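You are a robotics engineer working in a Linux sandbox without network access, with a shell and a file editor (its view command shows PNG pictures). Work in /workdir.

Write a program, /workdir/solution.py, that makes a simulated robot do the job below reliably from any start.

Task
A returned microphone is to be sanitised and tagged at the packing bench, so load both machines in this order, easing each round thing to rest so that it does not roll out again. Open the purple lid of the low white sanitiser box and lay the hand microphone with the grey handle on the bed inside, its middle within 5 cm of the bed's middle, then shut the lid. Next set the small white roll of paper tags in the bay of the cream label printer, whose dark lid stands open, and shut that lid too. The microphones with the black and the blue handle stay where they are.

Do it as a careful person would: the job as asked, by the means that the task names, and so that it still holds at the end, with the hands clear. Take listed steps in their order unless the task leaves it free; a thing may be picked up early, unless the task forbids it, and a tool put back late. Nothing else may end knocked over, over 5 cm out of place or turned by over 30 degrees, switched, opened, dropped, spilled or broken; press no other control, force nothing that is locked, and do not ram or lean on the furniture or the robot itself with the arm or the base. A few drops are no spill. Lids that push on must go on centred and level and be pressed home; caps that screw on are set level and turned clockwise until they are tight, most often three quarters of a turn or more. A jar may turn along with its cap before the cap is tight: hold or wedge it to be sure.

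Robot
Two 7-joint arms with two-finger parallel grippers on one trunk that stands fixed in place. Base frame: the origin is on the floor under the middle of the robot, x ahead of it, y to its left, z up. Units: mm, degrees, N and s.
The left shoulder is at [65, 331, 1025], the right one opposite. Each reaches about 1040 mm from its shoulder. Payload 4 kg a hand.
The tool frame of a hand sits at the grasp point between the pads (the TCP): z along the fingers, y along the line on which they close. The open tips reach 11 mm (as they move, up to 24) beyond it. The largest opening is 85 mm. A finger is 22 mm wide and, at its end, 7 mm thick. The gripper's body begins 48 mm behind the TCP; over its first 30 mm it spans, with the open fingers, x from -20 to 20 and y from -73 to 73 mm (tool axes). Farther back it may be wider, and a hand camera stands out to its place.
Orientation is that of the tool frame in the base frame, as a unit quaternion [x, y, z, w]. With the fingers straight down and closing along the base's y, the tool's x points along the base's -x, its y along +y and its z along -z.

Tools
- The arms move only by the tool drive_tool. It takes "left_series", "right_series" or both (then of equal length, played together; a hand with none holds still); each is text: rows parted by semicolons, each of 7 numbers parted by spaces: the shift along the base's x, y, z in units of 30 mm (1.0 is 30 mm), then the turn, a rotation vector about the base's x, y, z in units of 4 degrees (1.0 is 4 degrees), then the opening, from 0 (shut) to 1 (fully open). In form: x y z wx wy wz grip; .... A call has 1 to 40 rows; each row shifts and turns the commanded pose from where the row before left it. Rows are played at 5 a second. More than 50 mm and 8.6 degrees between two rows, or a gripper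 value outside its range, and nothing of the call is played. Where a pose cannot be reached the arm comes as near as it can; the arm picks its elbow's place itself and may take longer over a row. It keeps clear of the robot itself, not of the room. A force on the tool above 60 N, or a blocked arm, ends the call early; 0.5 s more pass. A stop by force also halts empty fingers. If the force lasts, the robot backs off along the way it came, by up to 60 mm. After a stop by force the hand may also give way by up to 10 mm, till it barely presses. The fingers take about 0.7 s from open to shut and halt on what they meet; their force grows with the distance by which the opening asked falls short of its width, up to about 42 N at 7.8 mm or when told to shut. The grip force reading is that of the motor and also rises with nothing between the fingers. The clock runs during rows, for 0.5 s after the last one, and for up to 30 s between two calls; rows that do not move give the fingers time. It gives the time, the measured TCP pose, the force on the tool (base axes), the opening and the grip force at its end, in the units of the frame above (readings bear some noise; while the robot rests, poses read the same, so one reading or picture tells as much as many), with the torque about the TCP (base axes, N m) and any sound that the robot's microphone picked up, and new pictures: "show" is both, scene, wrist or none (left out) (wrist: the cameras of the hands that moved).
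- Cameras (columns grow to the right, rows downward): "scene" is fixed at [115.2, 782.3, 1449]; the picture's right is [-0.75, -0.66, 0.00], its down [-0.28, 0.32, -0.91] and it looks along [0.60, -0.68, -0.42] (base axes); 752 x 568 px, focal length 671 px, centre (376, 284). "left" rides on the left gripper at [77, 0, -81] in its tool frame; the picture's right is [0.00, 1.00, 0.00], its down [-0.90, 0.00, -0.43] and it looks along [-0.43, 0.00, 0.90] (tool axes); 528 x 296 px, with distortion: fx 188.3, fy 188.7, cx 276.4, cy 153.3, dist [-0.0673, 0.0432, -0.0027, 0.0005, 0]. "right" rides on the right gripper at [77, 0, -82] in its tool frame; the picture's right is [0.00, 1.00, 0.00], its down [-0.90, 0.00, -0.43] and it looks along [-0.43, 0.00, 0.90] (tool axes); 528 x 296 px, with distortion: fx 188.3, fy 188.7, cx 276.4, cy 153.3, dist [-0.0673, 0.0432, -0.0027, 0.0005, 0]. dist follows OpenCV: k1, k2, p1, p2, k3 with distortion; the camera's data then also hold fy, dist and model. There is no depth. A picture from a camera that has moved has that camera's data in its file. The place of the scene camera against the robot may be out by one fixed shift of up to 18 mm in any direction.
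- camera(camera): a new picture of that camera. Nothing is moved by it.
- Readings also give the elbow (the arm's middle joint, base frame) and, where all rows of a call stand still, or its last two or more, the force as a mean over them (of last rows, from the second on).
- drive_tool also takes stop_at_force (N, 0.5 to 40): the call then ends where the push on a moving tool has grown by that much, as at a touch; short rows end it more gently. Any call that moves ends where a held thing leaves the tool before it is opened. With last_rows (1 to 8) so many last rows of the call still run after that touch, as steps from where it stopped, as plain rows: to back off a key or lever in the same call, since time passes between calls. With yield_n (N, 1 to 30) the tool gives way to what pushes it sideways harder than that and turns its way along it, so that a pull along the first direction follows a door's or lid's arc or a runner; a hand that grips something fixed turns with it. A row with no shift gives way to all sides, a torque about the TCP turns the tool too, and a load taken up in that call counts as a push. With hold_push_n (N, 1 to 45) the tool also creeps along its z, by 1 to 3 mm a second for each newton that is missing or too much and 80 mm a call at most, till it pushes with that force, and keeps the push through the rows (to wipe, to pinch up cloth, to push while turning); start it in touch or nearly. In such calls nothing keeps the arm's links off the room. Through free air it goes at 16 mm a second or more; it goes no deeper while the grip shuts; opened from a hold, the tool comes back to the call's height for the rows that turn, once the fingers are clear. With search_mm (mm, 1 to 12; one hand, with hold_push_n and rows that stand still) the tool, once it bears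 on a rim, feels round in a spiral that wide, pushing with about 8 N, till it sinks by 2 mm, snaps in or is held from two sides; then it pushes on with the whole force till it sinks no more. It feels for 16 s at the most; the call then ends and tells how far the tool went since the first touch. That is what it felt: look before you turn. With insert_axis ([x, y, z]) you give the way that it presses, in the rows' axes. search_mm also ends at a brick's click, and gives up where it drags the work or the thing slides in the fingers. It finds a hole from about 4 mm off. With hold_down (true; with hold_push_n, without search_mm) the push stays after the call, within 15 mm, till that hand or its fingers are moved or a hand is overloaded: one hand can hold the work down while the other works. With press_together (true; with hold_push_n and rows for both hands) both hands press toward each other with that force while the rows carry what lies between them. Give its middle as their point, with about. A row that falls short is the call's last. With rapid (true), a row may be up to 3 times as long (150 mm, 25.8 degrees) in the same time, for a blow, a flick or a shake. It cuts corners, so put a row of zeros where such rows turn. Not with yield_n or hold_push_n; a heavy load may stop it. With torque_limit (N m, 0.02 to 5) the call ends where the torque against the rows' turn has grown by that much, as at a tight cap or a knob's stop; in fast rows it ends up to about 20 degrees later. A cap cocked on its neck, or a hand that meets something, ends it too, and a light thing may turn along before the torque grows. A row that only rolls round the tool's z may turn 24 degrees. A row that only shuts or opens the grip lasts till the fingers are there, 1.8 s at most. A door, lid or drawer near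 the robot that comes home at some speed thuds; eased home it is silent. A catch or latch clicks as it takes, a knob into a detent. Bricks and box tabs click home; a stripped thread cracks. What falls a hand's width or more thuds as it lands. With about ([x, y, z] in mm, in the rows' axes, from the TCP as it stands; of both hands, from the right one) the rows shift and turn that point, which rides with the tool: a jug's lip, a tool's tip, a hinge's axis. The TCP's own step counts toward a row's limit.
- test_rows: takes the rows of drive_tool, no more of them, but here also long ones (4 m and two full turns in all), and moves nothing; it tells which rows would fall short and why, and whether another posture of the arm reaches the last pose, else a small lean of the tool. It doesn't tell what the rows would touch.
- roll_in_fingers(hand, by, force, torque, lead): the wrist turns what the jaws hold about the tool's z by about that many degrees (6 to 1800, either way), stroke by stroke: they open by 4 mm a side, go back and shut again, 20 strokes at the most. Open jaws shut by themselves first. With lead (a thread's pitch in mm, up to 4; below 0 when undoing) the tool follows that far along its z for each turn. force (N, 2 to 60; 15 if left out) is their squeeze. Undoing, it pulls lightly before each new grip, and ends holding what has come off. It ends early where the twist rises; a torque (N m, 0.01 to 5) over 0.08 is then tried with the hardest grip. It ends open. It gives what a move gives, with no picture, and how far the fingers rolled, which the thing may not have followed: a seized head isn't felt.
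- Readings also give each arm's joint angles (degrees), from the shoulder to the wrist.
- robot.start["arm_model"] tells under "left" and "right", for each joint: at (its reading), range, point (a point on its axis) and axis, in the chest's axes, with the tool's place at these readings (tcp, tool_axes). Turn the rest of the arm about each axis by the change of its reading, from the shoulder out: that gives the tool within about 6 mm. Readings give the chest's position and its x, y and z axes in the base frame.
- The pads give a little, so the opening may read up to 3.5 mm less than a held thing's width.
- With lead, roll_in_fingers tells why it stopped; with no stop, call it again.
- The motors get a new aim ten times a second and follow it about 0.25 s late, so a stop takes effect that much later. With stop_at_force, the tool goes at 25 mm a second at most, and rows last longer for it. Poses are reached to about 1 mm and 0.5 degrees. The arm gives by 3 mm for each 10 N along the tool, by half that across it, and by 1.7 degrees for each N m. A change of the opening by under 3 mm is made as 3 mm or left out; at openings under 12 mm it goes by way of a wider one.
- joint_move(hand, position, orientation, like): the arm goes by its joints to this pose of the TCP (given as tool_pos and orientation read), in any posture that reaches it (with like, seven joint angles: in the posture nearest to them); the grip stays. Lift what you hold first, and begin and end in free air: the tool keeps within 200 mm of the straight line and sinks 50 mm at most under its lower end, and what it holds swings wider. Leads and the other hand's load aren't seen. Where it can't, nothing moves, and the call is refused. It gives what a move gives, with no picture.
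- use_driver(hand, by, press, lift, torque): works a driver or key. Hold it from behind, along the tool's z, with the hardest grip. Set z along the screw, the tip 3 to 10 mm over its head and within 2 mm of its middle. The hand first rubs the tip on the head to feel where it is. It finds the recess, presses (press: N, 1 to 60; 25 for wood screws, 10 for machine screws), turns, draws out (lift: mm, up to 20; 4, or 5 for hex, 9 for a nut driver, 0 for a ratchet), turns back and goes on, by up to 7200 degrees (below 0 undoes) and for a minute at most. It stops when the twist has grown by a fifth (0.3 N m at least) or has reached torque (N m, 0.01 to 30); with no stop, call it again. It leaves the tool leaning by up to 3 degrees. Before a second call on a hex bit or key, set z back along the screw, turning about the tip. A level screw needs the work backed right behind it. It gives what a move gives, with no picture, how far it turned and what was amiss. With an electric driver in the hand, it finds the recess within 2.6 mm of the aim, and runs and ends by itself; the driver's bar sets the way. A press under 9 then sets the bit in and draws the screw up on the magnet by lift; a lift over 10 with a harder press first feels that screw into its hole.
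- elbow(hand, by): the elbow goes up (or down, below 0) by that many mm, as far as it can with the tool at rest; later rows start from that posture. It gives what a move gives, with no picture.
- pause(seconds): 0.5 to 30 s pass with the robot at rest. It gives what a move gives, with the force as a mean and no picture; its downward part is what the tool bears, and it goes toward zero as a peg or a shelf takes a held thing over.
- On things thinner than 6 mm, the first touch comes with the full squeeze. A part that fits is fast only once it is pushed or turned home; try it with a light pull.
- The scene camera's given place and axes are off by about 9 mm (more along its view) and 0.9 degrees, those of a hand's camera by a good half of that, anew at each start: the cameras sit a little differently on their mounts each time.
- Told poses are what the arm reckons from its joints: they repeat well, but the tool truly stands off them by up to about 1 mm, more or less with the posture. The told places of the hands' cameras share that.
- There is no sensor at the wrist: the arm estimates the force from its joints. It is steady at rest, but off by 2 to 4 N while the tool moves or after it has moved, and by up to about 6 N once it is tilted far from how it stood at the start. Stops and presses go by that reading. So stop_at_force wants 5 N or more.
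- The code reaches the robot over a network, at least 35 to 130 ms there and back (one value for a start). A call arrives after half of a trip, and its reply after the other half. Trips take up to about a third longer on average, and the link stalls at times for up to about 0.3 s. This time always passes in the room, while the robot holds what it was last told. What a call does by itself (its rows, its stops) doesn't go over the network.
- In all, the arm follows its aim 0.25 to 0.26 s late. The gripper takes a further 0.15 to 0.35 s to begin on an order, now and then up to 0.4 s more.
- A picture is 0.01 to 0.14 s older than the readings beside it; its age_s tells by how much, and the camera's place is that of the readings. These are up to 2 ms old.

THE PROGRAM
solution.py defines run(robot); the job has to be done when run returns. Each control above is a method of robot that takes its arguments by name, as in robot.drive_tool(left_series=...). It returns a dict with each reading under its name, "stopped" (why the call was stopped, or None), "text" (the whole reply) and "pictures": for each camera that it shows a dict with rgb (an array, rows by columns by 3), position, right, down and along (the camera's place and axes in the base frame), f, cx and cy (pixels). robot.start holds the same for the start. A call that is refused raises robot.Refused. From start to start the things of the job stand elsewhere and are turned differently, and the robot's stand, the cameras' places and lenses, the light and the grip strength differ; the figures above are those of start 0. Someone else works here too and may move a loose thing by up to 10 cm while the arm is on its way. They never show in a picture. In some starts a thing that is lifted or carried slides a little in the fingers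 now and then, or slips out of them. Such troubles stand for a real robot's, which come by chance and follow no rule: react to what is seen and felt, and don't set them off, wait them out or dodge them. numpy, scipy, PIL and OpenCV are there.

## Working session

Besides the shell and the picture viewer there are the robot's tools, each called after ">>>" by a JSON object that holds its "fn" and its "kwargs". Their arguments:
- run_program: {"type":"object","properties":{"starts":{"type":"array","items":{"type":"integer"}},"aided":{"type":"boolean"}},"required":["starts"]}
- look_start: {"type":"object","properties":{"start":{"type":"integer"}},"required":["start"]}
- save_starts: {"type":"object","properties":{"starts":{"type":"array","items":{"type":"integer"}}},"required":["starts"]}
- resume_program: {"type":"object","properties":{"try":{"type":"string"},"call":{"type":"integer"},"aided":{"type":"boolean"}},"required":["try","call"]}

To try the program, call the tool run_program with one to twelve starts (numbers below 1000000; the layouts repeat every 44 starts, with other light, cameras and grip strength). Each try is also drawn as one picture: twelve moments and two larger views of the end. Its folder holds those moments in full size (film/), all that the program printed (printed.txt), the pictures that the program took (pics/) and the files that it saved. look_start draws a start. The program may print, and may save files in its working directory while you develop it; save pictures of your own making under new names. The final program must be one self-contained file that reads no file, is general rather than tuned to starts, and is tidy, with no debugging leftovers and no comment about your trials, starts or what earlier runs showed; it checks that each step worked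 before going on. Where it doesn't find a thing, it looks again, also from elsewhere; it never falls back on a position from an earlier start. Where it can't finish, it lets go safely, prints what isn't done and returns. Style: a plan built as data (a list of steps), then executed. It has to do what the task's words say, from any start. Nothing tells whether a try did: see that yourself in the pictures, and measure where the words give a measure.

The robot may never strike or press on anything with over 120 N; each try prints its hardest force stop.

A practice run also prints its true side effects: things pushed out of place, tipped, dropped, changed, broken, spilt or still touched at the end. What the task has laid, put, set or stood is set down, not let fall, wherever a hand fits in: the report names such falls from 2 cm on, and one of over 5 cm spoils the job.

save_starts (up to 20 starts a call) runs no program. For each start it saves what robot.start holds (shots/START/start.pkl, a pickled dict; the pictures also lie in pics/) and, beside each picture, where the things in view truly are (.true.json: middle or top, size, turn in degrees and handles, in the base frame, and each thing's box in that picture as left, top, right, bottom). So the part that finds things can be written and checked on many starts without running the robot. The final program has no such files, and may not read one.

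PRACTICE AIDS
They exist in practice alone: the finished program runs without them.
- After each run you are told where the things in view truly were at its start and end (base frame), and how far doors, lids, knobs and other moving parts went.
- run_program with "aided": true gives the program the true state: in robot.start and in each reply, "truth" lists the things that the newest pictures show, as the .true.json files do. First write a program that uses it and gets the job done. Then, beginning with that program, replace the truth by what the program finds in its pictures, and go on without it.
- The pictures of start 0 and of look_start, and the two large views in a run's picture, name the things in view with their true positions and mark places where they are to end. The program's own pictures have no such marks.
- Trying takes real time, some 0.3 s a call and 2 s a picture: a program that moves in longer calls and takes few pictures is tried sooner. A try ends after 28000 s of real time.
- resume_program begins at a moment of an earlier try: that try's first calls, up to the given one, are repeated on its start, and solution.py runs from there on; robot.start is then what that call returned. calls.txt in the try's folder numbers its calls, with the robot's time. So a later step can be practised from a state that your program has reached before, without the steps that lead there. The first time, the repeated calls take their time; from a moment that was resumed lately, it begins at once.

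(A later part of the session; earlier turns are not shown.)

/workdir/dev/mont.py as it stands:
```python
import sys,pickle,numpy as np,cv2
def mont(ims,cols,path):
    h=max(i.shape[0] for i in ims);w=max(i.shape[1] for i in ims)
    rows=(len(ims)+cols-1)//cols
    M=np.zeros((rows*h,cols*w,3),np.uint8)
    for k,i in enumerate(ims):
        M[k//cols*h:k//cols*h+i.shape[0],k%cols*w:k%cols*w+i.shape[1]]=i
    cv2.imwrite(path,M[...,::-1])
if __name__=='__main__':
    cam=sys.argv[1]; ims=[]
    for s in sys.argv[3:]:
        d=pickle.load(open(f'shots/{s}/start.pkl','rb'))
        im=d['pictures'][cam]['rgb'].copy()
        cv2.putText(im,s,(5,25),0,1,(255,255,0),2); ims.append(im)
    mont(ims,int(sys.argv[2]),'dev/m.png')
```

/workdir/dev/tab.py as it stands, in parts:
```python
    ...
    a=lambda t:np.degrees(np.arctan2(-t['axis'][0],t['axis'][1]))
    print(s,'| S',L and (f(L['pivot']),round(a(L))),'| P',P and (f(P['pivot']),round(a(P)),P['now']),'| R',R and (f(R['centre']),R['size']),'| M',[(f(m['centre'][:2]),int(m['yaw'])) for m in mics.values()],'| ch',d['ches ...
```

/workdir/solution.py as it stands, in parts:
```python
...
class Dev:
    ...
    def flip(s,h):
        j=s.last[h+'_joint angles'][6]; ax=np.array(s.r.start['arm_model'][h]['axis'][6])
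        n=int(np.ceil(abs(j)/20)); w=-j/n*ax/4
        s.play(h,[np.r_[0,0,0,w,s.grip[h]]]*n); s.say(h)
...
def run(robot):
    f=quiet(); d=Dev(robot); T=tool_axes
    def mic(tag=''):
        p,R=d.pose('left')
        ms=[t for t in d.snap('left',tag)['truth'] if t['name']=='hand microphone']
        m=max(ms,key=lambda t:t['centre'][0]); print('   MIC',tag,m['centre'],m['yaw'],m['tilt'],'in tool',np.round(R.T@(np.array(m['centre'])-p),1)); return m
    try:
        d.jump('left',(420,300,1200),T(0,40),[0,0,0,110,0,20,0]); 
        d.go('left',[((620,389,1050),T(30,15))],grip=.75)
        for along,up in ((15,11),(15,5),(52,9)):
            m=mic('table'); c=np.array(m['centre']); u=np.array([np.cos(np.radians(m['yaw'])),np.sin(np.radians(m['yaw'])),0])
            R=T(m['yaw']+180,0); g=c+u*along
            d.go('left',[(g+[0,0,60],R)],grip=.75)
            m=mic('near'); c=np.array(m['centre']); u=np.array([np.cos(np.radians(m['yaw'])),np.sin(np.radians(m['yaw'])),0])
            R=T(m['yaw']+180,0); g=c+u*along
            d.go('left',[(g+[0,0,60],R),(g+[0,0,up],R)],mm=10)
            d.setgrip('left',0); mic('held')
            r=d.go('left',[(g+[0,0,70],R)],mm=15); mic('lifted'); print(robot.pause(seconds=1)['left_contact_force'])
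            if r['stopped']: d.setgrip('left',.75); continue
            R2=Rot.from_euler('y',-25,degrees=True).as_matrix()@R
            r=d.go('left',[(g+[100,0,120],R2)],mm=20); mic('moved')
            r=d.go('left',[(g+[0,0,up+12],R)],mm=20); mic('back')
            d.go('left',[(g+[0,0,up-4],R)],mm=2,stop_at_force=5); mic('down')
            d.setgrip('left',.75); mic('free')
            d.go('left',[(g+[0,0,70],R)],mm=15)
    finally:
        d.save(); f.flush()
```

>>> {"fn": "run_program", "kwargs": {"starts": [132,176], "aided": true}}

```text
start 132: the program ran to its end; ended at 69 s after 56 calls; force stops 0; side effects: none; picture: runs/007_start132/film.png
truly, at the start (base frame, mm): microphone sanitiser lid middle [879.0, 410.0, 966.0], turned to -0.0 degrees (shut 0.0, open 100.0); hand microphone middle [662.0, 389.0, 902.0], turned -76.0 degrees; tag roll middle [568.0, -9.0, 895.0], turned 15.0 degrees; label printer roll bay top [900.0, -130.0, 942.0], turned -90.0 degrees; label printer lid middle [986.0, -130.0, 992.0], turned to 100.0 degrees (shut 0.0, open 100.0); battery pack middle [500.0, 200.0, 890.0], turned -90.0 degrees; hand microphone middle [490.0, 431.0, 902.0], turned -80.0 degrees; battery pack middle [500.0, 90.0, 890.0], turned -80.0 degrees; hand microphone middle [560.0, 441.0, 902.0], turned -85.0 degrees; field recorder  switch middle [619.0, 160.0, 919.0], turned to -7.0 degrees (shut -7.0, open 7.0); uncrimped badge middle [510.0, -270.0, 883.0], turned -90.0 degrees; field recorder record key middle [626.0, 95.0, 917.0], slid to -0.0 (shut 0.0, open 3.0); uncrimped badge middle [510.0, -340.0, 883.0], turned -90.0 degrees; field recorder middle [707.0, 121.0, 904.0], turned -86.0 degrees
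truly, at the end (base frame, mm): microphone sanitiser lid middle [879.0, 410.0, 966.0], turned to -0.0 degrees (shut 0.0, open 100.0); hand microphone middle [663.0, 390.0, 902.0], turned -75.0 degrees; tag roll middle [568.0, -9.0, 895.0], turned 15.0 degrees; label printer roll bay top [900.0, -130.0, 942.0], turned -90.0 degrees; label printer lid middle [986.0, -130.0, 992.0], turned to 100.0 degrees (shut 0.0, open 100.0); microphone sanitiser start key middle [765.0, 340.0, 922.0], slid to -0.0 (shut 0.0, open 3.0); hand microphone middle [560.0, 441.0, 902.0], turned -85.0 degrees; microphone sanitiser middle [840.0, 410.0, 905.0], turned -90.0 degrees; field recorder  switch middle [619.0, 160.0, 919.0], turned to -7.0 degrees (shut -7.0, open 7.0); hand microphone middle [490.0, 431.0, 902.0], turned -80.0 degrees; microphone sanitiser power switch middle [765.0, 520.0, 924.0], turned to -7.0 degrees (shut -7.0, open 7.0); field recorder battery lid middle [731.0, 123.0, 936.0], turned to -0.0 degrees (shut 0.0, open 100.0); field recorder middle [707.0, 121.0, 904.0], turned -86.0 degrees; battery pack middle [500.0, 200.0, 890.0], turned -90.0 degrees; field recorder record key middle [626.0, 95.0, 917.0], slid to -0.0 (shut 0.0, open 3.0); pack charger  switch middle [900.0, 165.0, 912.0], turned to -7.0 degrees (shut -7.0, open 7.0)
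truly, parts that move: microphone sanitiser lid turns from 0 (shut) to 100 (open) degrees: -0 at the start, -0 to -0 on the way, -0 at the end; label printer lid turns from 0 (shut) to 100 (open) degrees: 100 at the start, 100 to 100 on the way, 100 at the end; field recorder  switch turns from -7 (shut) to 7 (open) degrees: -7 at the start, -7 to -7 on the way, -7 at the end; field recorder record key slides from 0 (shut) to 3 (open) mm: -0 at the start, -0 to -0 on the way, -0 at the end; microphone sanitiser start key slides from 0 (shut) to 3 (open) mm: -0 at the start, -0 to -0 on the way, -0 at the end; field recorder battery lid turns from 0 (shut) to 100 (open) degrees: -0 at the start, -0 to -0 on the way, -0 at the end; microphone sanitiser power switch turns from -7 (shut) to 7 (open) degrees: -7 at the start, -7 to -7 on the way, -7 at the end; dry cabinet  switch turns from -7 (shut) to 7 (open) degrees: -7 at the start, -7 to -7 on the way, -7 at the end

start 176: the program ran to its end; ended at 69 s after 56 calls; force stops 0; side effects: none; picture: runs/007_start176/film.png
truly, at the start (base frame, mm): microphone sanitiser lid middle [879.0, 410.0, 966.0], turned to -0.0 degrees (shut 0.0, open 100.0); hand microphone middle [662.0, 389.0, 902.0], turned -76.0 degrees; tag roll middle [568.0, -9.0, 895.0], turned 15.0 degrees; label printer roll bay top [900.0, -130.0, 942.0], turned -90.0 degrees; label printer lid middle [986.0, -130.0, 992.0], turned to 100.0 degrees (shut 0.0, open 100.0); battery pack middle [500.0, 200.0, 890.0], turned -90.0 degrees; hand microphone middle [490.0, 431.0, 902.0], turned -80.0 degrees; battery pack middle [500.0, 90.0, 890.0], turned -80.0 degrees; field recorder  switch middle [619.0, 160.0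, 919.0], turned to -7.0 degrees (shut -7.0, open 7.0); hand microphone middle [560.0, 441.0, 902.0], turned -85.0 degrees; uncrimped badge middle [510.0, -270.0, 883.0], turned -90.0 degrees; field recorder record key middle [626.0, 95.0, 917.0], slid to -0.0 (shut 0.0, open 3.0); uncrimped badge middle [510.0, -340.0, 883.0], turned -90.0 degrees; field recorder middle [707.0, 121.0, 904.0], turned -86.0 degrees; field recorder battery lid middle [731.0, 123.0, 936.0], turned to -0.0 degrees (shut 0.0, open 100.0)
truly, at the end (base frame, mm): microphone sanitiser lid middle [879.0, 410.0, 966.0], turned to -0.0 degrees (shut 0.0, open 100.0); hand microphone middle [662.0, 389.0, 902.0], turned -76.0 degrees; tag roll middle [568.0, -9.0, 895.0], turned 15.0 degrees; label printer roll bay top [900.0, -130.0, 942.0], turned -90.0 degrees; label printer lid middle [986.0, -130.0, 992.0], turned to 100.0 degrees (shut 0.0, open 100.0); microphone sanitiser start key middle [765.0, 340.0, 922.0], slid to -0.0 (shut 0.0, open 3.0); hand microphone middle [560.0, 441.0, 902.0], turned -85.0 degrees; field recorder  switch middle [619.0, 160.0, 919.0], turned to -7.0 degrees (shut -7.0, open 7.0); microphone sanitiser middle [840.0, 410.0, 905.0], turned -90.0 degrees; hand microphone middle [490.0, 431.0, 902.0], turned -80.0 degrees; microphone sanitiser power switch middle [765.0, 520.0, 924.0], turned to -7.0 degrees (shut -7.0, open 7.0); field recorder battery lid middle [731.0, 123.0, 936.0], turned to -0.0 degrees (shut 0.0, open 100.0); field recorder middle [707.0, 121.0, 904.0], turned -86.0 degrees; battery pack middle [500.0, 200.0, 890.0], turned -90.0 degrees; field recorder record key middle [626.0, 95.0, 917.0], slid to -0.0 (shut 0.0, open 3.0); pack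 charger  switch middle [900.0, 165.0, 912.0], turned to -7.0 degrees (shut -7.0, open 7.0)
truly, parts that move: microphone sanitiser lid turns from 0 (shut) to 100 (open) degrees: -0 at the start, -0 to -0 on the way, -0 at the end; label printer lid turns from 0 (shut) to 100 (open) degrees: 100 at the start, 100 to 100 on the way, 100 at the end; field recorder  switch turns from -7 (shut) to 7 (open) degrees: -7 at the start, -7 to -7 on the way, -7 at the end; field recorder record key slides from 0 (shut) to 3 (open) mm: -0 at the start, -0 to -0 on the way, -0 at the end; field recorder battery lid turns from 0 (shut) to 100 (open) degrees: -0 at the start, -0 to -0 on the way, -0 at the end; microphone sanitiser start key slides from 0 (shut) to 3 (open) mm: -0 at the start, -0 to -0 on the way, -0 at the end; microphone sanitiser power switch turns from -7 (shut) to 7 (open) degrees: -7 at the start, -7 to -7 on the way, -7 at the end; pack charger  switch turns from -7 (shut) to 7 (open) degrees: -7 at the start, -7 to -7 on the way, -7 at the end
```

```bash
cd /workdir; grep "MIC\|STOP\|^\[\|w 3\|w 4" runs/007_start132/log.txt | sed 's/  */ /g; s/{.*//; s/ j \[.*//; s/err.*deg//' | grep -v "near\|table" | cut -c1-110; echo; grep "MIC" runs/007_start176/log.txt | grep "moved\|back"
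```

```text
t18.9 left [664.8 374.5 912.6]  F [0.2, -0.2, 0.3] w 31.2 22.8
 MIC held [661.0, 389.0, 902.0] -76.0 1 in tool [15. -0.2 10.6]
t20.4 left [664.9 375.2 971.7]  F [-1.0, 0.2, -3.9] w 31.2 22.5
 MIC lifted [661.0, 389.0, 961.0] -76.0 1 in tool [14.4 -0.5 10.7]
[-1.0, 0.0, -3.8]
t24.0 left [ 765. 375. 1021.2]  F [-0.9, -0.5, -3.1] w 31.2 22.8
 MIC moved [766.0, 389.0, 1011.0] -77.0 26 in tool [14.4 0.1 9.6]
t26.1 left [665.1 375.1 924.7]  F [-0.8, -0.4, -2.3] w 31.2 23.1
 MIC back [662.0, 390.0, 915.0] -76.0 1 in tool [15.2 0.6 9.7]
STOP stopped in row 9 (left hand): the force on the tool changed by as much as was asked; the commanded pose n
t28.9 left [664.8 375. 912.8]  F [-2.0, -0.8, -2.1] w 31.2 22.6
 MIC down [661.0, 389.0, 902.0] -76.0 1 in tool [14.5 -0.3 10.8]
 MIC free [662.0, 390.0, 902.0] -76.0 1 in tool [15.2 0.9 10.9]
t37.0 left [665.6 375.2 906.8]  F [-1.7, -0.8, 0.8] w 31.2 23.3
 MIC held [662.0, 390.0, 902.0] -76.0 1 in tool [15.3 0.1 4.7]
t38.8 left [665.8 375.5 971.5]  F [0.0, -1.0, -2.7] w 31.2 22.8
 MIC lifted [662.0, 390.0, 967.0] -76.0 1 in tool [15. -0.2 4.5]
[-1.1, -1.0, -2.4]
t42.3 left [ 766. 375.7 1021.3]  F [-1.3, 0.6, -3.3] w 31.2 22.3
 MIC moved [764.0, 389.0, 1017.0] -77.0 25 in tool [13.8 -0.3 3. ]
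t44.7 left [665.4 375.6 917.9]  F [-0.1, -2.2, -2.7] w 31.2 22.7
 MIC back [662.0, 390.0, 914.0] -76.0 1 in tool [14.8 0.2 3.9]
STOP stopped in row 8 (left hand): the force on the tool changed by as much as was asked; the commanded pose n
t47.1 left [665.6 375.6 906.6]  F [-1.4, 0.4, -3.0] w 31.2 22.6
 MIC down [662.0, 390.0, 902.0] -76.0 1 in tool [14.9 -0. 4.6]
 MIC free [662.0, 390.0, 902.0] -76.0 1 in tool [14.9 -0. 4.6]
t55.8 left [674.7 339.3 911. ]  F [-1.9, -0.4, 0.3] w 43.7 22.0
 MIC held [662.0, 390.0, 902.0] -76.0 1 in tool [52.3 -0.1 8.9]
t57.5 left [674.6 339.7 971.6]  F [-2.1, 0.1, -2.4] w 43.7 22.3
 MIC lifted [662.0, 390.0, 963.0] -76.0 1 in tool [51.8 -0. 8.6]
[-2.1, -0.5, -2.4]
t61.2 left [ 774.9 339.3 1021.9]  F [-0.7, 0.7, -3.0] w 43.7 23.1
 MIC moved [767.0, 390.0, 1009.0] -77.0 25 in tool [52.3 0. 8.1]
t63.5 left [674.9 339.3 923. ]  F [-1.0, -0.7, -2.8] w 43.7 22.3
 MIC back [662.0, 390.0, 914.0] -75.0 1 in tool [52.3 -0.1 9.1]
STOP stopped in row 8 (left hand): the force on the tool changed by as much as was asked; the commanded pose n
t66.0 left [675.4 339.3 911. ]  F [-1.4, -1.3, -0.8] w 43.7 23.2
 MIC down [663.0, 390.0, 902.0] -75.0 1 in tool [52.2 0.4 9.1]
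 MIC free [663.0, 390.0, 902.0] -75.0 1 in tool [52.2 0.4 9.2]

   MIC moved [766.0, 389.0, 1010.0] -77.0 26 in tool [14.2 -0.4 11. ]
   MIC back [661.0, 388.0, 914.0] -75.0 1 in tool [13.6 -0.9 10.4]
   MIC moved [765.0, 389.0, 1016.0] -77.0 24 in tool [14.9 -0.   4.8]
   MIC back [662.0, 389.0, 914.0] -76.0 1 in tool [14.2  0.1  4.1]
   MIC moved [767.0, 388.0, 1009.0] -77.0 25 in tool [51.7  0.   8.4]
   MIC back [662.0, 389.0, 915.0] -76.0 0 in tool [52.1  0.1  8.5]
```

```bash
cd /workdir; cat > dev/hand.py <<'E'
import pickle,numpy as np,cv2,sys
sys.path.insert(0,'dev')
from scipy.spatial.transform import Rotation as Rot
from mont import mont
def proj(p,X):
    A=np.array([p['right'],p['down'],p['along']]); q=(X-p['position'])@A.T
    return q[...,:2]/q[...,2:]*p['f']+[p['cx'],p['cy']]
def plane_view(p,o,ax,ay,xr,yr,sc=3):
    xs=np.arange(xr[0],xr[1],1/sc); ys=np.arange(yr[0],yr[1],1/sc)
    X=o+xs[None,:,None]*ax+ys[:,None,None]*ay
    uv=proj(p,X).astype(np.float32)
    im=cv2.remap(p['rgb'],uv[...,0],uv[...,1],cv2.INTER_CUBIC); im=(255*(im/255)**.6).astype(np.uint8)
    for x in range(xr[0],xr[1],20):
        cv2.line(im,(int((x-xr[0])*sc),0),(int((x-xr[0])*sc),8),(255,255,0),1); cv2.putText(im,str(x),(int((x-xr[0])*sc)-8,20),0,.35,(255,255,0))
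        for y in range(yr[0],yr[1],20): cv2.circle(im,(int((x-xr[0])*sc),int((y-yr[0])*sc)),1,(0,255,0),-1)
    for y in range(yr[0],yr[1],20): cv2.putText(im,str(y),(2,int((y-yr[0])*sc)+4),0,.35,(255,255,0))
    return im
ims=[]
for s,h,ax in((4,'left',0),(6,'left',0),(8,'left',1)):
    d=pickle.load(open(f'shots/{s}/start.pkl','rb')); p=d['pictures']['scene']
    R=Rot.from_quat(d[h+'_orientation']).as_matrix()
    ims.append(plane_view(p,np.array(d[h+'_tool_pos']),R[:,ax],R[:,2],(-120,140),(-200,60),2.4))
mont(ims,3,'dev/m.png')
# shelf front lower edge: intersect the planes through two scene cameras
def ray(p,u,v): 
    r=(u-p['cx'])/p['f']*p['right']+(v-p['cy'])/p['f']*p['down']+p['along']; return r
def bench(s,piv,yaw):
    p=pickle.load(open(f'shots/{s}/start.pkl','rb'))['pictures']['scene']; R=Rot.from_euler('z',-yaw,degrees=True).as_matrix()
    q=dict(p); q['position']=R@(p['position']-np.r_[piv,0])+[940,410,0]
    for k in('right','down','along'): q[k]=R@p[k]
    return q
L=[]
for s,piv,yaw,(u,v) in((3,(955,-375),-45,(200,620-568)),(5,(410,919),45,(1700-1504,690-568)),(1,(940,410),0,(1300-752,38)),(4,(919,-410),-45,(1000-752,628-568))):
    p=bench(s,piv,yaw); r=ray(p,u,v); n=np.array([r[2],-r[0]]); n/=np.linalg.norm(n); L.append(np.r_[n,n@p['position'][[0,2]]])
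L=np.array(L); print('shelf edge x,z',np.linalg.lstsq(L[:,:2],L[:,2],rcond=None)[:2])
E
python3 dev/hand.py
```

```text
shelf edge x,z (array([ 920.42830017, 1426.05431264]), array([189.37666121]))
```

View /workdir/dev/m.png

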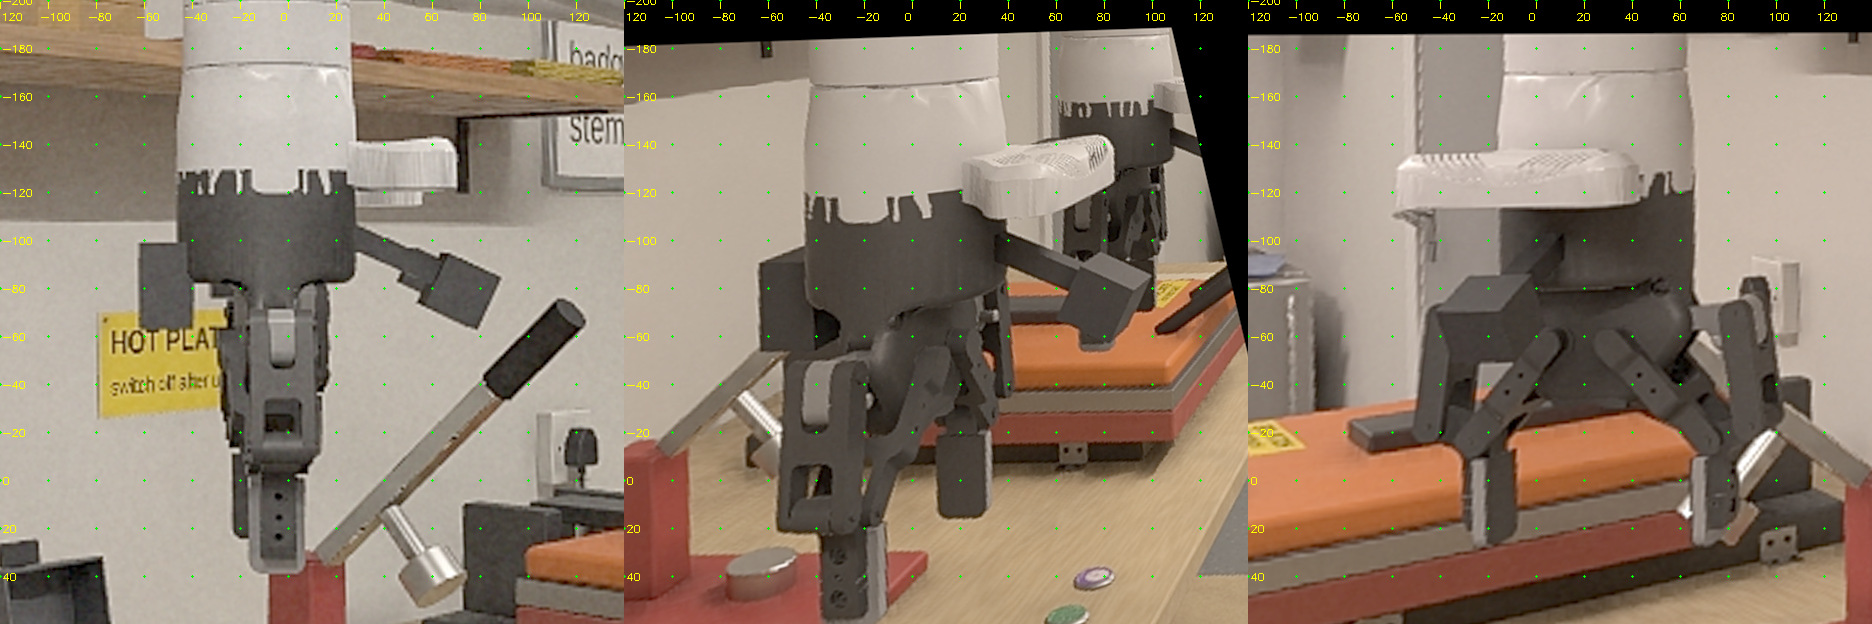

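```bash
cd /workdir; mkdir -p src; cat > src/a_base.py <<'E'
"""Load the microphone sanitiser, then the label printer, and shut both lids.

Every thing is found by the hand cameras: a colour template of it is slid over
the bench, then the edges of a model of it are fitted.  The job is the list
PLAN at the end of the file; each step checks its result before the next starts.

Units are mm, degrees, N and s, in the robot's base frame unless said otherwise.
"""
from dataclasses import dataclass
from itertools import product
from typing import Callable, NamedTuple

import cv2
import numpy as np
from scipy.optimize import least_squares
from scipy.spatial.transform import Rotation

BENCH = 880.0  # height of the bench top
X, Y, Z = np.eye(3)


class Trouble(Exception):
    """Something did not go as meant; the step may be tried again."""


# ------------------------------------------------------------------ geometry

def turn(axis, angle):
    """The matrix of a turn about a unit axis."""
    return Rotation.from_rotvec(np.asarray(axis) * angle, degrees=True).as_matrix()


def turn_of(matrix):
    """The rotation vector of a matrix."""
    return Rotation.from_matrix(matrix).as_rotvec(degrees=True)


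def unit(vector):
    return vector / np.maximum(np.linalg.norm(vector, axis=-1, keepdims=True), 1e-9)


def wrap(angle):
    return (angle + 180) % 360 - 180


def bearing(vector):
    return np.degrees(np.arctan2(vector[1], vector[0]))


class Pose(NamedTuple):
    """A frame: its origin, and its axes as the columns of a matrix."""
    at: np.ndarray
    axes: np.ndarray

    def place(self, local):
        return self.at + np.asarray(local) @ self.axes.T

    def local(self, point):
        return (np.asarray(point) - self.at) @ self.axes

    def carry(self, inner):
        """The base-frame pose of a frame that is given in this one."""
        return Pose(self.place(inner.at), self.axes @ inner.axes)

    def inverse(self):
        return Pose(-self.at @ self.axes, self.axes.T)

    def shifted(self, by):
        return Pose(self.at + by, self.axes)

    def backed(self, distance):
        """A tool pose drawn back along its fingers."""
        return self.shifted(-distance * self.axes[:, 2])

    @property
    def yaw(self):
        return bearing(self.axes[:, 0])


def upright(x, y, z, yaw):
    return Pose(np.array([x, y, z], float), turn(Z, yaw))


def pointing(heading, tilt):
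    """Tool axes with the fingers leant from straight down toward a heading, camera on top."""
    return turn(Z, heading) @ turn(Y, -tilt) @ np.diag([1.0, -1.0, -1.0])


def tool_pose(point, axes, local):
    """The tool pose that puts a point of the tool (local) on a point of the room."""
    return Pose(point - axes @ local, axes)
E
cat > src/b_hand.py <<'E'


# --------------------------------------------------------------------- hands

FULL_OPENING = 85.0
FINGER_HALF_WIDTH = 11.0
FINGER_THICKNESS = 7.0
CAMERA_AT = np.array([77.0, 0.0, -81.0])  # in the tool frame
WRIST_AT = np.array([0.0, 0.0, -310.0])
NEAR, FAR = 320.0, 705.0  # easy distances of the wrist from the shoulder
FAST, CARRY, SLOW, CREEP = 150.0, 100.0, 50.0, 10.0  # mm/s


def fingertip(opening):
    """How far the fingertips reach beyond the tool point: they swing forward as they shut."""
    return np.sqrt(57.15 ** 2 - (opening / 2 - 4.9) ** 2) - 32.5


class Hand:
    """One arm: where it stands, where it was told to be, and its moves."""

    def __init__(self, robot, name):
        self.robot, self.name = robot, name
        self.side = 1 if name == "left" else -1
        joints = robot.start["arm_model"][name]["point"]
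        self.shoulder = np.array(robot.start["chest position"]) + [*joints[0][:2], joints[1][2]]
        self.read(robot.start)
        self.aim, self.opening = self.pose, FULL_OPENING

    def read(self, reply):
        self.pose = Pose(np.array(reply[f"{self.name}_tool_pos"], float),
                         Rotation.from_quat(reply[f"{self.name}_orientation"]).as_matrix())
        self.width = reply[f"{self.name}_width"]
        self.joints = reply[f"{self.name}_joint angles"]

    def strain(self, pose):
        """By how much a pose lies outside the arm's easy reach."""
        distance = np.linalg.norm(pose.place(WRIST_AT) - self.shoulder)
        return max(distance - FAR, NEAR - distance, 0.0)

    def eased(self, pose, pivot):
        """The pose, turned about a point by the least angle that brings it into easy reach."""
        arm, line = pose.place(WRIST_AT) - pivot, self.shoulder - pivot
        a, b = np.linalg.norm(arm), np.linalg.norm(line)
        wanted = np.clip(np.linalg.norm(arm - line), NEAR, FAR)
        now, then = np.degrees(np.arccos(np.clip(
            [arm @ line / (a * b), (a * a + b * b - wanted ** 2) / (2 * a * b)], -1, 1)))
        swing = turn(unit(np.cross(arm, line)), now - then)
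        return Pose(pivot + swing @ (pose.at - pivot), swing @ pose.axes)

    def lean_and_roll(self, pose):
        """Tool axes as a lean from straight down and a roll that does not wind up the wrist."""
        along = pose.axes[:, 2]
        lean = unit(np.cross(-Z, along)) * np.degrees(np.arccos(np.clip(-along[2], -1, 1)))
        outward = bearing(pose.at - self.shoulder)
        heading = bearing(turn(lean, -1) @ pose.axes[:, 0])
        return np.append(lean[:2], outward + wrap(heading - outward))

    def path(self, poses, speed):
        """The poses, one for each row, on straight lines from the present aim through the given ones."""
        steps = [self.aim]
        for goal in poses:
            start = steps[-1]
            first, last = self.lean_and_roll(start), self.lean_and_roll(goal)
            count = max(np.linalg.norm(goal.at - start.at) * 5 / speed,
                        np.linalg.norm(last - first) / (7.0 if speed >= FAST else 5.0), 1)
            for part in np.linspace(0, 1, int(np.ceil(count)) + 1)[1:]:
                lean_x, lean_y, heading = first + part * (last - first)
                steps.append(Pose(start.at + part * (goal.at - start.at),
                                  turn([lean_x, lean_y, 0], 1) @ pointing(heading, 0)))
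        return steps

    def series(self, steps):
        rows = [[*(b.at - a.at) / 30, *turn_of(b.axes @ a.axes.T) / 4, self.opening / FULL_OPENING]
                for a, b in zip(steps, steps[1:])]
        return {f"{self.name}_series": "; ".join(" ".join(f"{v:.5f}" for v in row) for row in rows)}

    def move(self, *poses, speed=FAST, opening=None, touch=None):
        """Go through the poses.  With touch (N), stop at a contact and tell whether there was one."""
        if opening is not None:
            self.opening = float(np.clip(opening, 0, FULL_OPENING))
        steps = self.path(poses, speed)
        options = {} if touch is None else {"stop_at_force": touch}
        for first in range(0, len(steps) - 1, 40):
            part = steps[first:first + 41]
            reply = self.robot.drive_tool(**self.series(part), **options)
            self.read(reply)
            self.aim = part[-1]
            if reply["stopped"]:
                self.aim = self.pose
                if touch is not None and "as much as was asked" in reply["stopped"]:
                    return True
                raise Trouble(f"the {self.name} hand {reply['stopped']}")
        miss = np.linalg.norm(self.pose.at - self.aim.at)
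        twist = np.linalg.norm(turn_of(self.pose.axes @ self.aim.axes.T))
        if miss > 2.5 or twist > 1.5:
            self.aim = self.pose
        if miss > 12 or twist > 6:
            raise Trouble(f"the {self.name} hand fell {miss:.0f} mm and {twist:.0f} degrees short")
        return False

    def grip(self, opening):
        self.move(self.aim, opening=opening)

    def repose(self, pose):
        """Go to a pose in free air by the joints, with the elbow up and the wrist unwound."""
        outward = bearing(pose.place(WRIST_AT) - self.shoulder)
        like = [-self.side * float(np.clip(outward, -90, 90)), 0, 0, 100, 0, 45, 0]
        reply = self.robot.joint_move(hand=self.name, position=pose.at.tolist(), like=like,
                                      orientation=Rotation.from_matrix(pose.axes).as_quat().tolist())
        self.read(reply)
        self.aim = self.pose
        if reply["stopped"]:
            raise Trouble(f"the {self.name} hand {reply['stopped']}")

    def rest_pose(self, heading=0.0):
        """High and close to the trunk, the camera looking out over the bench."""
        out = turn(Z, heading) @ [360, -80 * self.side, 0]
        return Pose(self.shoulder * [1, 1, 0] + out + (BENCH + 320) * Z, pointing(heading, 55))

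    def view_pose(self, target, distance, heading, tilt):
        """A pose whose camera has the target ahead of the fingertips, at that distance."""
        sight = turn(Y, -25.5) @ Z
        pose = tool_pose(target, pointing(heading, tilt), CAMERA_AT + distance * sight)
        return self.eased(pose, target)

    def picture(self):
        return Picture(self.robot.camera(camera=self.name)["pictures"][self.name], self.pose, self.width)
E
cat > dev/stub.py <<'E'

import pickle, sys
class Picture:
    def __init__(s, d, pose, width):
        s.d=dict(d); s.d.update(tcp=pose.at,axes=pose.axes,width=width)
class Spy:
    """logs every call, keeps pictures with the truth"""
    def __init__(s, robot):
        s.r=robot; s.start=robot.start; s.Refused=robot.Refused; s.shots=[]; s.truth=robot.start.get('truth') or []; s.tag=''; s.last=robot.start; s.n=0
    def __getattr__(s,name):
        f=getattr(s.r,name)
        def call(**kw):
            s.n+=1
            try: r=f(**kw)
            except s.r.Refused as e: print(f'#{s.n}',name,'REFUSED',e); raise
            if r.get('truth'): s.truth=r['truth']
            if name=='camera':
                c=kw['camera']; d=dict(r['pictures'][c]); d.update(cam=c,tag=s.tag,truth=r.get('truth'),call=s.n)
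                if c!='scene': d.update(tcp=np.array(s.last[c+'_tool_pos']),quat=np.array(s.last[c+'_orientation']),width=s.last[c+'_width'])
                s.shots.append(d); print(f'#{s.n} pic {len(s.shots)-1} {c} {s.tag}')
            elif 't' in r:
                s.last=r; h=kw.get('hand') or ('left' if 'left_series' in kw else 'right')
                I=lambda v:' '.join('%.0f'%x for x in v)
                ex={k:v for k,v in r.items() if not k.startswith(('left_','right_','chest','left j','right j','stopped')) and k not in('t','text','truth','pictures')}
                print(f"#{s.n} t{r['t']:.0f} {h[0]} {name[0]} p {' '.join('%.1f'%x for x in r[h+'_tool_pos'])} F {I(r[h+'_contact_force'])} w {r[h+'_width']} {r[h+'_gripper_force']:.0f} j {I(r[h+'_joint angles'])} el {I(r[h+'_elbow'])}",(r['stopped'] or '')[:75],ex or '')
            return r
        return call
    def thing(s,name):
        return [t for t in s.truth if t['name']==name]
    def save(s): pickle.dump(s.shots,open('shots.pkl','wb'))
E
cat > dev/truthjob.py <<'E'

class M(NamedTuple):
    name:str; deck:float; hinge:float; depth:float; height:float; seat:np.ndarray
SAN=M('microphone sanitiser lid',40,44,120,60,np.array([-60.,0,40])); PRN=M('label printer lid',60,64,100,41,np.array([-50.,0,62]))
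def lidp(m,pose,a,out,up): return pose.place(turn(Y,a)@[-m.depth-out,0,m.height+up]+m.hinge*Z)
class Job:
    def __init__(s,r):
        s.r=r; s.hands=[Hand(r,'left'),Hand(r,'right')]; s.pose={}; s.angle={}
    def see(s,h,tag):
        s.r.tag=tag; h.picture()
        for m in(SAN,PRN):
            for t in s.r.thing(m.name):
                s.pose[m.name]=upright(*t['pivot'][:2],BENCH,np.degrees(np.arctan2(-t['axis'][0],t['axis'][1]))); s.angle[m.name]=t['now']
                if m.name[0] in tag.split()[0]: print('    ',m.name,t['pivot'],t['now'])
    def hand(s,m): return min(s.hands,key=lambda h:np.linalg.norm(s.pose[m.name].place(m.seat)-h.shoulder))
    def view(s,m,turnby=0,tilt=35,tag=''):
        h=s.hand(m); P=s.pose[m.name]
        h.move(h.view_pose(P.place([-115,0,m.deck]),250,P.yaw+turnby,tilt),opening=85); s.see(h,m.name[0]+' view '+tag)
    def lidview(s,m):
        h=s.hand(m); P=s.pose[m.name]
        h.move(h.view_pose(P.place([-85,0,m.deck+25]),250,P.yaw,55),opening=85); s.see(h,m.name[0]+' lidview')
    def open(s,m):
        h=s.hand(m); P=s.pose[m.name]; loc=np.array([0,0,fingertip(0)-5])
        def at(a):
            q=lidp(m,P,a,15.5,-13); return h.eased(tool_pose(q,pointing(P.yaw,50),loc),q)
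        h.move(at(-9).backed(50),opening=0); s.see(h,'m before')
        print('touch',h.move(at(-9),speed=SLOW,touch=10))
        for a in(30,65,97):
            print('touch',h.move(*[at(x) for x in np.linspace(a-30,a,7)],speed=SLOW,touch=12)); s.see(h,'m push')
        h.move(h.aim.backed(70),speed=CARRY)
    def shut(s,m):
        h=s.hand(m)
        for _ in range(3):
            P=s.pose[m.name]; a0=s.angle[m.name]
            if a0<58: break
            def axes(a):
                q=lidp(m,P,a,15,-3); loc=np.array([0,0,fingertip(44)-10])
                for tilt in np.arange(45,70.1,.5):
                    p=tool_pose(q,pointing(P.yaw,tilt),loc)
                    if not h.strain(p): break
                return h.eased(p,q)
            p0=axes(a0); piv=p0.local(lidp(m,P,a0,12,-3))
            h.move(p0.backed(45),opening=62); s.see(h,m.name[0]+' before')
            print('touch',h.move(p0,speed=SLOW,touch=10)); h.grip(40)
            h.move(*[tool_pose(lidp(m,P,a,12,-3),axes(a).axes,piv) for a in np.linspace(a0,45,13)[1:]],speed=SLOW); s.see(h,m.name[0]+' pulled')
            h.grip(62); h.move(h.aim.backed(50),speed=CARRY); s.lidview(m)
        P=s.pose[m.name]; a0=s.angle[m.name]; loc=np.array([-11,0,fingertip(0)])
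        def at(a):
            q=lidp(m,P,a,-5,0); return h.eased(tool_pose(q,pointing(P.yaw,35),loc),q)
        st=at(a0+12); h.move(st.shifted(30*Z),st,opening=0,speed=CARRY); s.see(h,m.name[0]+' over')
        t=h.move(*[at(a) for a in np.linspace(a0+8,-4,14)],speed=SLOW,touch=10)
        print('touch',t,'height over shut lid',(h.pose.place(loc)-lidp(m,P,0,-5,0)).round(1)); s.see(h,m.name[0]+' pressed')
        h.move(h.aim.backed(50),speed=CARRY); s.lidview(m)
    def mics(s):
        P=s.pose[SAN.name]; out=[]
        for t in s.r.thing('hand microphone'):
            l=P.local(t['centre'])
            if min(np.hypot(l[0]+450,l[1]-21),np.hypot(l[0]+380,l[1]-31))>8: out.append(t)
        print('     mic',[(t['centre'],t['yaw'],t['tilt']) for t in out])
        return out and upright(*out[0]['centre'],out[0]['yaw'])
    def plan_mic(s,h,mic):
        P=s.pose[SAN.name]; best=None
        for over_tail,side,lean,sw0,sw in product((1,0),(1,-1),range(0,41,5),(0,-10,10),range(10,36,3)):
            along=26-11/np.cos(np.radians(lean))-16*np.tan(np.radians(lean))
            a0=mic.axes@turn(X,sw0)@pointing(180*over_tail,lean)
            a1=P.axes@turn(Y,-sw)@pointing(90*side,lean)
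            dep=min((20.5-11*abs(a[2,0])-23*abs(a[2,1]))/abs(a[2,2]) for a in(a0,a1)); dep=min(dep,15)
            loc=np.array([0,0,fingertip(31)-dep])
            g=tool_pose(mic.place([along,0,0]),a0,loc)
            head=side*(1-2*over_tail)
            toward=np.sign(P.local(h.shoulder)[1])
            p=tool_pose(P.place(SAN.seat+[-3,along*head+10*toward,22]),a1,loc)
            r0,r1=h.lean_and_roll(g)[2],h.lean_and_roll(p)[2]
            wind=max(abs(r0-bearing(g.at-h.shoulder)),abs(r1-bearing(p.at-h.shoulder)))
            c=(h.strain(g)+h.strain(p))*.6+(15-dep)+lean*.1+abs(sw0)*.3+abs(r1-r0)*.02+max(wind-110,0)*.2+(1-over_tail)*.5
            if best is None or c<best[0]: best=(c,g,p,(over_tail,side,lean,sw0,sw,round(dep,1),round(wind),round(h.strain(g)),round(h.strain(p))))
        print('plan',best[0],best[3]); return best[1:3]
    def load_mic(s):
        h=s.hand(SAN); P=s.pose[SAN.name]
        for k in range(4):
            h.move(h.view_pose(P.place([-330,0,22]),330,P.yaw,25),opening=85); s.see(h,'x micsearch'); mic=s.mics()
            for _ in range(4):
                g,p=s.plan_mic(h,mic); h.move(g.backed(75),opening=60); s.see(h,'x mic above'); new=s.mics()
                if np.linalg.norm(new.at-mic.at)<3: break
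                mic=new
            h.grip(50); print('touch',h.move(g,speed=SLOW,touch=10)); s.see(h,'x mic around'); s.mics(); h.grip(0)
            try:
                if h.width<20: raise Trouble('missed')
                up=g.shifted((BENCH+22+68-mic.at[2])*Z)
                h.move(up,speed=SLOW); s.see(h,'x mic lifted'); s.mics()
                h.move(p.shifted(28*Z),speed=CARRY); s.see(h,'x mic over bed'); s.mics()
                h.move(p.shifted(8*Z),speed=SLOW)
                t=h.move(p.shifted(-5*Z),speed=CREEP,touch=5); print('touch',t,(h.pose.at-p.at).round(1)); s.see(h,'x mic down'); s.mics()
                h.grip(h.width+9); s.see(h,'x mic free'); s.mics()
                h.move(h.aim.backed(50),speed=SLOW); s.see(h,'x mic left'); s.mics(); s.view(SAN,tag='loaded'); s.mics(); return
            except Trouble as e:
                print('TROUBLE',e); s.see(h,'x lost'); h.move(h.aim.backed(60),opening=85)
    def rolls(s):
        t=s.r.thing('tag roll'); print('     roll',[(x['centre'],x['tilt']) for x in t]); return t and np.array(t[0]['centre'])
    def plan_roll(s,h,c):
        P=s.pose[PRN.name]; best=None
        for tilt,h1,h0 in product(range(20,51,3),range(-30,31,10),range(-120,121,15)):
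            loc=np.array([0,0,fingertip(62)-(13-11*np.sin(np.radians(tilt)))/np.cos(np.radians(tilt))])
            p=tool_pose(P.place(PRN.seat+22*Z),pointing(P.yaw+h1,tilt),loc)
            g=tool_pose(c+7*Z,pointing(bearing(c-h.shoulder)+h0,tilt),loc)
            cost=(h.strain(g)+h.strain(p))*.6+tilt*.2+abs(h1)*.05+abs(wrap(g.yaw-p.yaw))*.03
            if best is None or cost<best[0]: best=(cost,g,p,(tilt,h1,h0,h.strain(g),h.strain(p)))
        print('plan',best[0],best[3]); return best[1:3]
    def load_roll(s):
        h=s.hand(PRN); P=s.pose[PRN.name]
        for k in range(4):
            h.move(h.view_pose(P.place([-370,40,30]),300,P.yaw,25),opening=85); s.see(h,'x rollsearch'); c=s.rolls()
            for _ in range(4):
                g,p=s.plan_roll(h,c); h.move(g.backed(70)); s.see(h,'x roll above'); new=s.rolls()
                if np.linalg.norm(new-c)<3: break
                c=new
            print('touch',h.move(g,speed=SLOW,touch=10)); s.see(h,'x roll around'); s.rolls(); h.grip(50)
            try:
                if h.width<55: raise Trouble('missed')
                up=g.shifted((BENCH+15+85-c[2])*Z)
                h.move(up,speed=SLOW); s.see(h,'x roll lifted'); s.rolls()
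                h.move(p.shifted(23*Z),speed=CARRY); s.see(h,'x roll over bay'); s.rolls()
                h.move(p.shifted(11*Z),speed=SLOW)
                t=h.move(p.shifted(-5*Z),speed=CREEP,touch=5); print('touch',t,(h.pose.at-p.at).round(1)); s.see(h,'x roll down'); s.rolls()
                h.grip(h.width+12)
                h.move(h.aim.backed(50),speed=SLOW); s.see(h,'x roll left'); s.rolls(); s.view(PRN,tag='loaded'); return
            except Trouble as e:
                print('TROUBLE',e); s.see(h,'x lost'); h.move(h.aim.backed(60),opening=85)
def run(robot):
    sys.stdout=f=open('log.txt','w'); r=Spy(robot); J=Job(r)
    try:
        for m in(SAN,PRN):
            for t in r.thing(m.name): J.pose[m.name]=upright(*t['pivot'][:2],BENCH,np.degrees(np.arctan2(-t['axis'][0],t['axis'][1])))
        for h in J.hands: h.repose(h.rest_pose())
        for h in J.hands: J.see(h,'x survey')
        h=J.hand(SAN)
        J.view(SAN); J.view(SAN,70,25); J.view(SAN,-70,25); J.lidview(SAN)
        J.open(SAN); J.lidview(SAN); J.load_mic(); J.lidview(SAN); J.shut(SAN)
        h.move(h.rest_pose()); h=J.hand(PRN)
        J.view(PRN); J.view(PRN,70,25); J.view(PRN,-70,25); J.view(PRN)
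        J.load_roll(); J.lidview(PRN); J.shut(PRN); h.move(h.rest_pose())
    except Exception:
        import traceback; traceback.print_exc(file=f)
    finally:
        r.save(); f.flush()
E
cat src/a_base.py src/b_hand.py dev/stub.py dev/truthjob.py > solution.py; python3 -c "import solution"
```

```text
(no output)
```

>>> {"fn": "run_program", "kwargs": {"starts": [6,3], "aided": true}}

```text
start 6: the program ran to its end; ended at 96 s after 52 calls; force stops 0; side effects: none; picture: runs/008_start6/film.png
truly, at the start (base frame, mm): microphone sanitiser lid middle [879.0, 460.0, 966.0], turned to -0.0 degrees (shut 0.0, open 100.0); hand microphone middle [637.0, 527.0, 902.0], turned 83.0 degrees; tag roll middle [550.0, 27.0, 895.0], turned 160.0 degrees; label printer roll bay top [900.0, -80.0, 942.0], turned -90.0 degrees; label printer lid middle [986.0, -80.0, 992.0], turned to 100.0 degrees (shut 0.0, open 100.0); battery pack middle [500.0, 250.0, 890.0], turned -90.0 degrees; hand microphone middle [490.0, 481.0, 902.0], turned -80.0 degrees; battery pack middle [500.0, 140.0, 890.0], turned -80.0 degrees; field recorder  switch middle [619.0, 210.0, 919.0], turned to -7.0 degrees (shut -7.0, open 7.0); uncrimped badge middle [510.0, -220.0, 883.0], turned -90.0 degrees; hand microphone middle [560.0, 491.0, 902.0], turned -85.0 degrees; field recorder record key middle [626.0, 145.0, 917.0], slid to -0.0 (shut 0.0, open 3.0); uncrimped badge middle [510.0, -290.0, 883.0], turned -90.0 degrees
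truly, at the end (base frame, mm): microphone sanitiser lid middle [921.0, 460.0, 996.0], turned to 40.8 degrees (shut 0.0, open 100.0); hand microphone middle [888.0, 449.0, 942.0], turned 89.0 degrees; microphone sanitiser bed top [880.0, 460.0, 920.0], turned -90.0 degrees; tag roll middle [550.0, 27.0, 895.0], turned 160.0 degrees; label printer roll bay top [900.0, -80.0, 942.0], turned -90.0 degrees; label printer lid middle [986.0, -80.0, 992.0], turned to 100.0 degrees (shut 0.0, open 100.0); microphone sanitiser middle [840.0, 460.0, 905.0], turned -90.0 degrees; microphone sanitiser start key middle [765.0, 390.0, 922.0], slid to -0.0 (shut 0.0, open 3.0); microphone sanitiser cord middle [1062.0, 432.0, 959.0]; microphone sanitiser power switch middle [765.0, 570.0, 924.0], turned to -7.0 degrees (shut -7.0, open 7.0); microphone sanitiser plug middle [1122.0, 420.0, 1131.0], turned -90.0 degrees; pack charger  switch middle [900.0, 215.0, 912.0], turned to -7.0 degrees (shut -7.0, open 7.0); dry cabinet cord middle [1082.0, 663.0, 979.0]; dry cabinet plug middle [1122.0, 630.0, 1181.0], turned -90.0 degrees; uncrimped badge middle [510.0, -220.0, 883.0], turned -90.0 degrees; pack charger middle [930.0, 180.0, 901.0], turned -90.0 degrees
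truly, parts that move: microphone sanitiser lid turns from 0 (shut) to 100 (open) degrees: -0 at the start, -0 to 97.3 on the way, 40.8 at the end; label printer lid turns from 0 (shut) to 100 (open) degrees: 100 at the start, 100 to 100 on the way, 100 at the end; field recorder  switch turns from -7 (shut) to 7 (open) degrees: -7 at the start, -7 to -7 on the way, -7 at the end; field recorder record key slides from 0 (shut) to 3 (open) mm: -0 at the start, -0 to -0 on the way, -0 at the end; field recorder battery lid turns from 0 (shut) to 100 (open) degrees: -0 at the start, -0 to -0 on the way, -0 at the end; badge press lever turns from -42 (shut) to 0 (open) degrees: -42 at the start, -42 to -42 on the way, -42 at the end; microphone sanitiser start key slides from 0 (shut) to 3 (open) mm: -0 at the start, -0 to -0 on the way, -0 at the end; microphone sanitiser power switch turns from -7 (shut) to 7 (open) degrees: -7 at the start, -7 to -7 on the way, -7 at the end

start 3: the program ran to its end; ended at 178 s after 112 calls; force stops 0; side effects: none; picture: runs/008_start3/film.png
truly, at the start (base frame, mm): microphone sanitiser lid middle [911.0, -331.0, 966.0], turned to -0.0 degrees (shut 0.0, open 100.0); hand microphone middle [746.0, -165.0, 902.0], turned 32.0 degrees; tag roll middle [308.0, -538.0, 895.0], turned -105.0 degrees; label printer roll bay top [544.0, -728.0, 942.0], turned -135.0 degrees; label printer lid middle [605.0, -789.0, 992.0], turned to 100.0 degrees (shut 0.0, open 100.0); hand microphone middle [651.0, -42.0, 902.0], turned -125.0 degrees; uncrimped badge middle [170.0, -552.0, 883.0], turned -135.0 degrees; label printer print key middle [438.0, -651.0, 942.0], slid to -0.0 (shut 0.0, open 3.0);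 battery pack middle [495.0, -212.0, 890.0], turned -135.0 degrees; label printer power switch middle [498.0, -605.0, 944.0], turned to -7.0 degrees (shut -7.0, open 7.0); field recorder record key middle [510.0, -375.0, 917.0], slid to -0.0 (shut 0.0, open 3.0); badge press lever middle [274.0, -798.0, 1120.0], turned to -42.0 degrees (shut -42.0, open 0.0); battery pack middle [417.0, -290.0, 890.0], turned -125.0 degrees; hand microphone middle [708.0, -84.0, 902.0], turned -130.0 degrees; uncrimped badge middle [120.0, -601.0, 883.0], turned -135.0 degrees; field recorder  switch middle [551.0, -324.0, 919.0], turned to -7.0 degrees (shut -7.0, open 7.0)
truly, at the end (base frame, mm): microphone sanitiser lid middle [911.0, -331.0, 966.0], turned to -0.0 degrees (shut 0.0, open 100.0); hand microphone middle [933.0, -326.0, 942.0], turned 44.0 degrees; microphone sanitiser bed top [912.0, -332.0, 920.0], turned -135.0 degrees; label printer roll bay top [545.0, -728.0, 942.0], turned -135.0 degrees; label printer lid middle [542.0, -726.0, 971.0], turned to -0.0 degrees (shut 0.0, open 100.0); battery pack middle [417.0, -290.0, 890.0], turned -125.0 degrees; field recorder  switch middle [551.0, -324.0, 919.0], turned to -7.0 degrees (shut -7.0, open 7.0); battery pack middle [495.0, -212.0, 890.0], turned -135.0 degrees; field recorder record key middle [510.0, -375.0, 917.0], slid to -0.0 (shut 0.0, open 3.0); field recorder battery lid middle [604.0, -430.0, 936.0], turned to -0.0 degrees (shut 0.0, open 100.0); field recorder middle [585.0, -414.0, 904.0], turned -131.0 degrees; hand microphone middle [651.0, -42.0, 902.0], turned -125.0 degrees; hand microphone middle [708.0, -84.0, 902.0], turned -130.0 degrees; label printer power switch middle [499.0, -605.0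, 944.0], turned to -7.0 degrees (shut -7.0, open 7.0)
truly, parts that move: microphone sanitiser lid turns from 0 (shut) to 100 (open) degrees: -0 at the start, -0 to 97.1 on the way, -0 at the end; label printer lid turns from 0 (shut) to 100 (open) degrees: 100 at the start, -0 to 100 on the way, -0 at the end; label printer print key slides from 0 (shut) to 3 (open) mm: -0 at the start, -0 to -0 on the way, -0 at the end; label printer power switch turns from -7 (shut) to 7 (open) degrees: -7 at the start, -7 to -7 on the way, -7 at the end; field recorder record key slides from 0 (shut) to 3 (open) mm: -0 at the start, -0 to -0 on the way, -0 at the end; badge press lever turns from -42 (shut) to 0 (open) degrees: -42 at the start, -42 to -42 on the way, -42 at the end; field recorder  switch turns from -7 (shut) to 7 (open) degrees: -7 at the start, -7 to -7 on the way, -7 at the end; field recorder battery lid turns from 0 (shut) to 100 (open) degrees: -0 at the start, -0 to -0 on the way, -0 at the end
```

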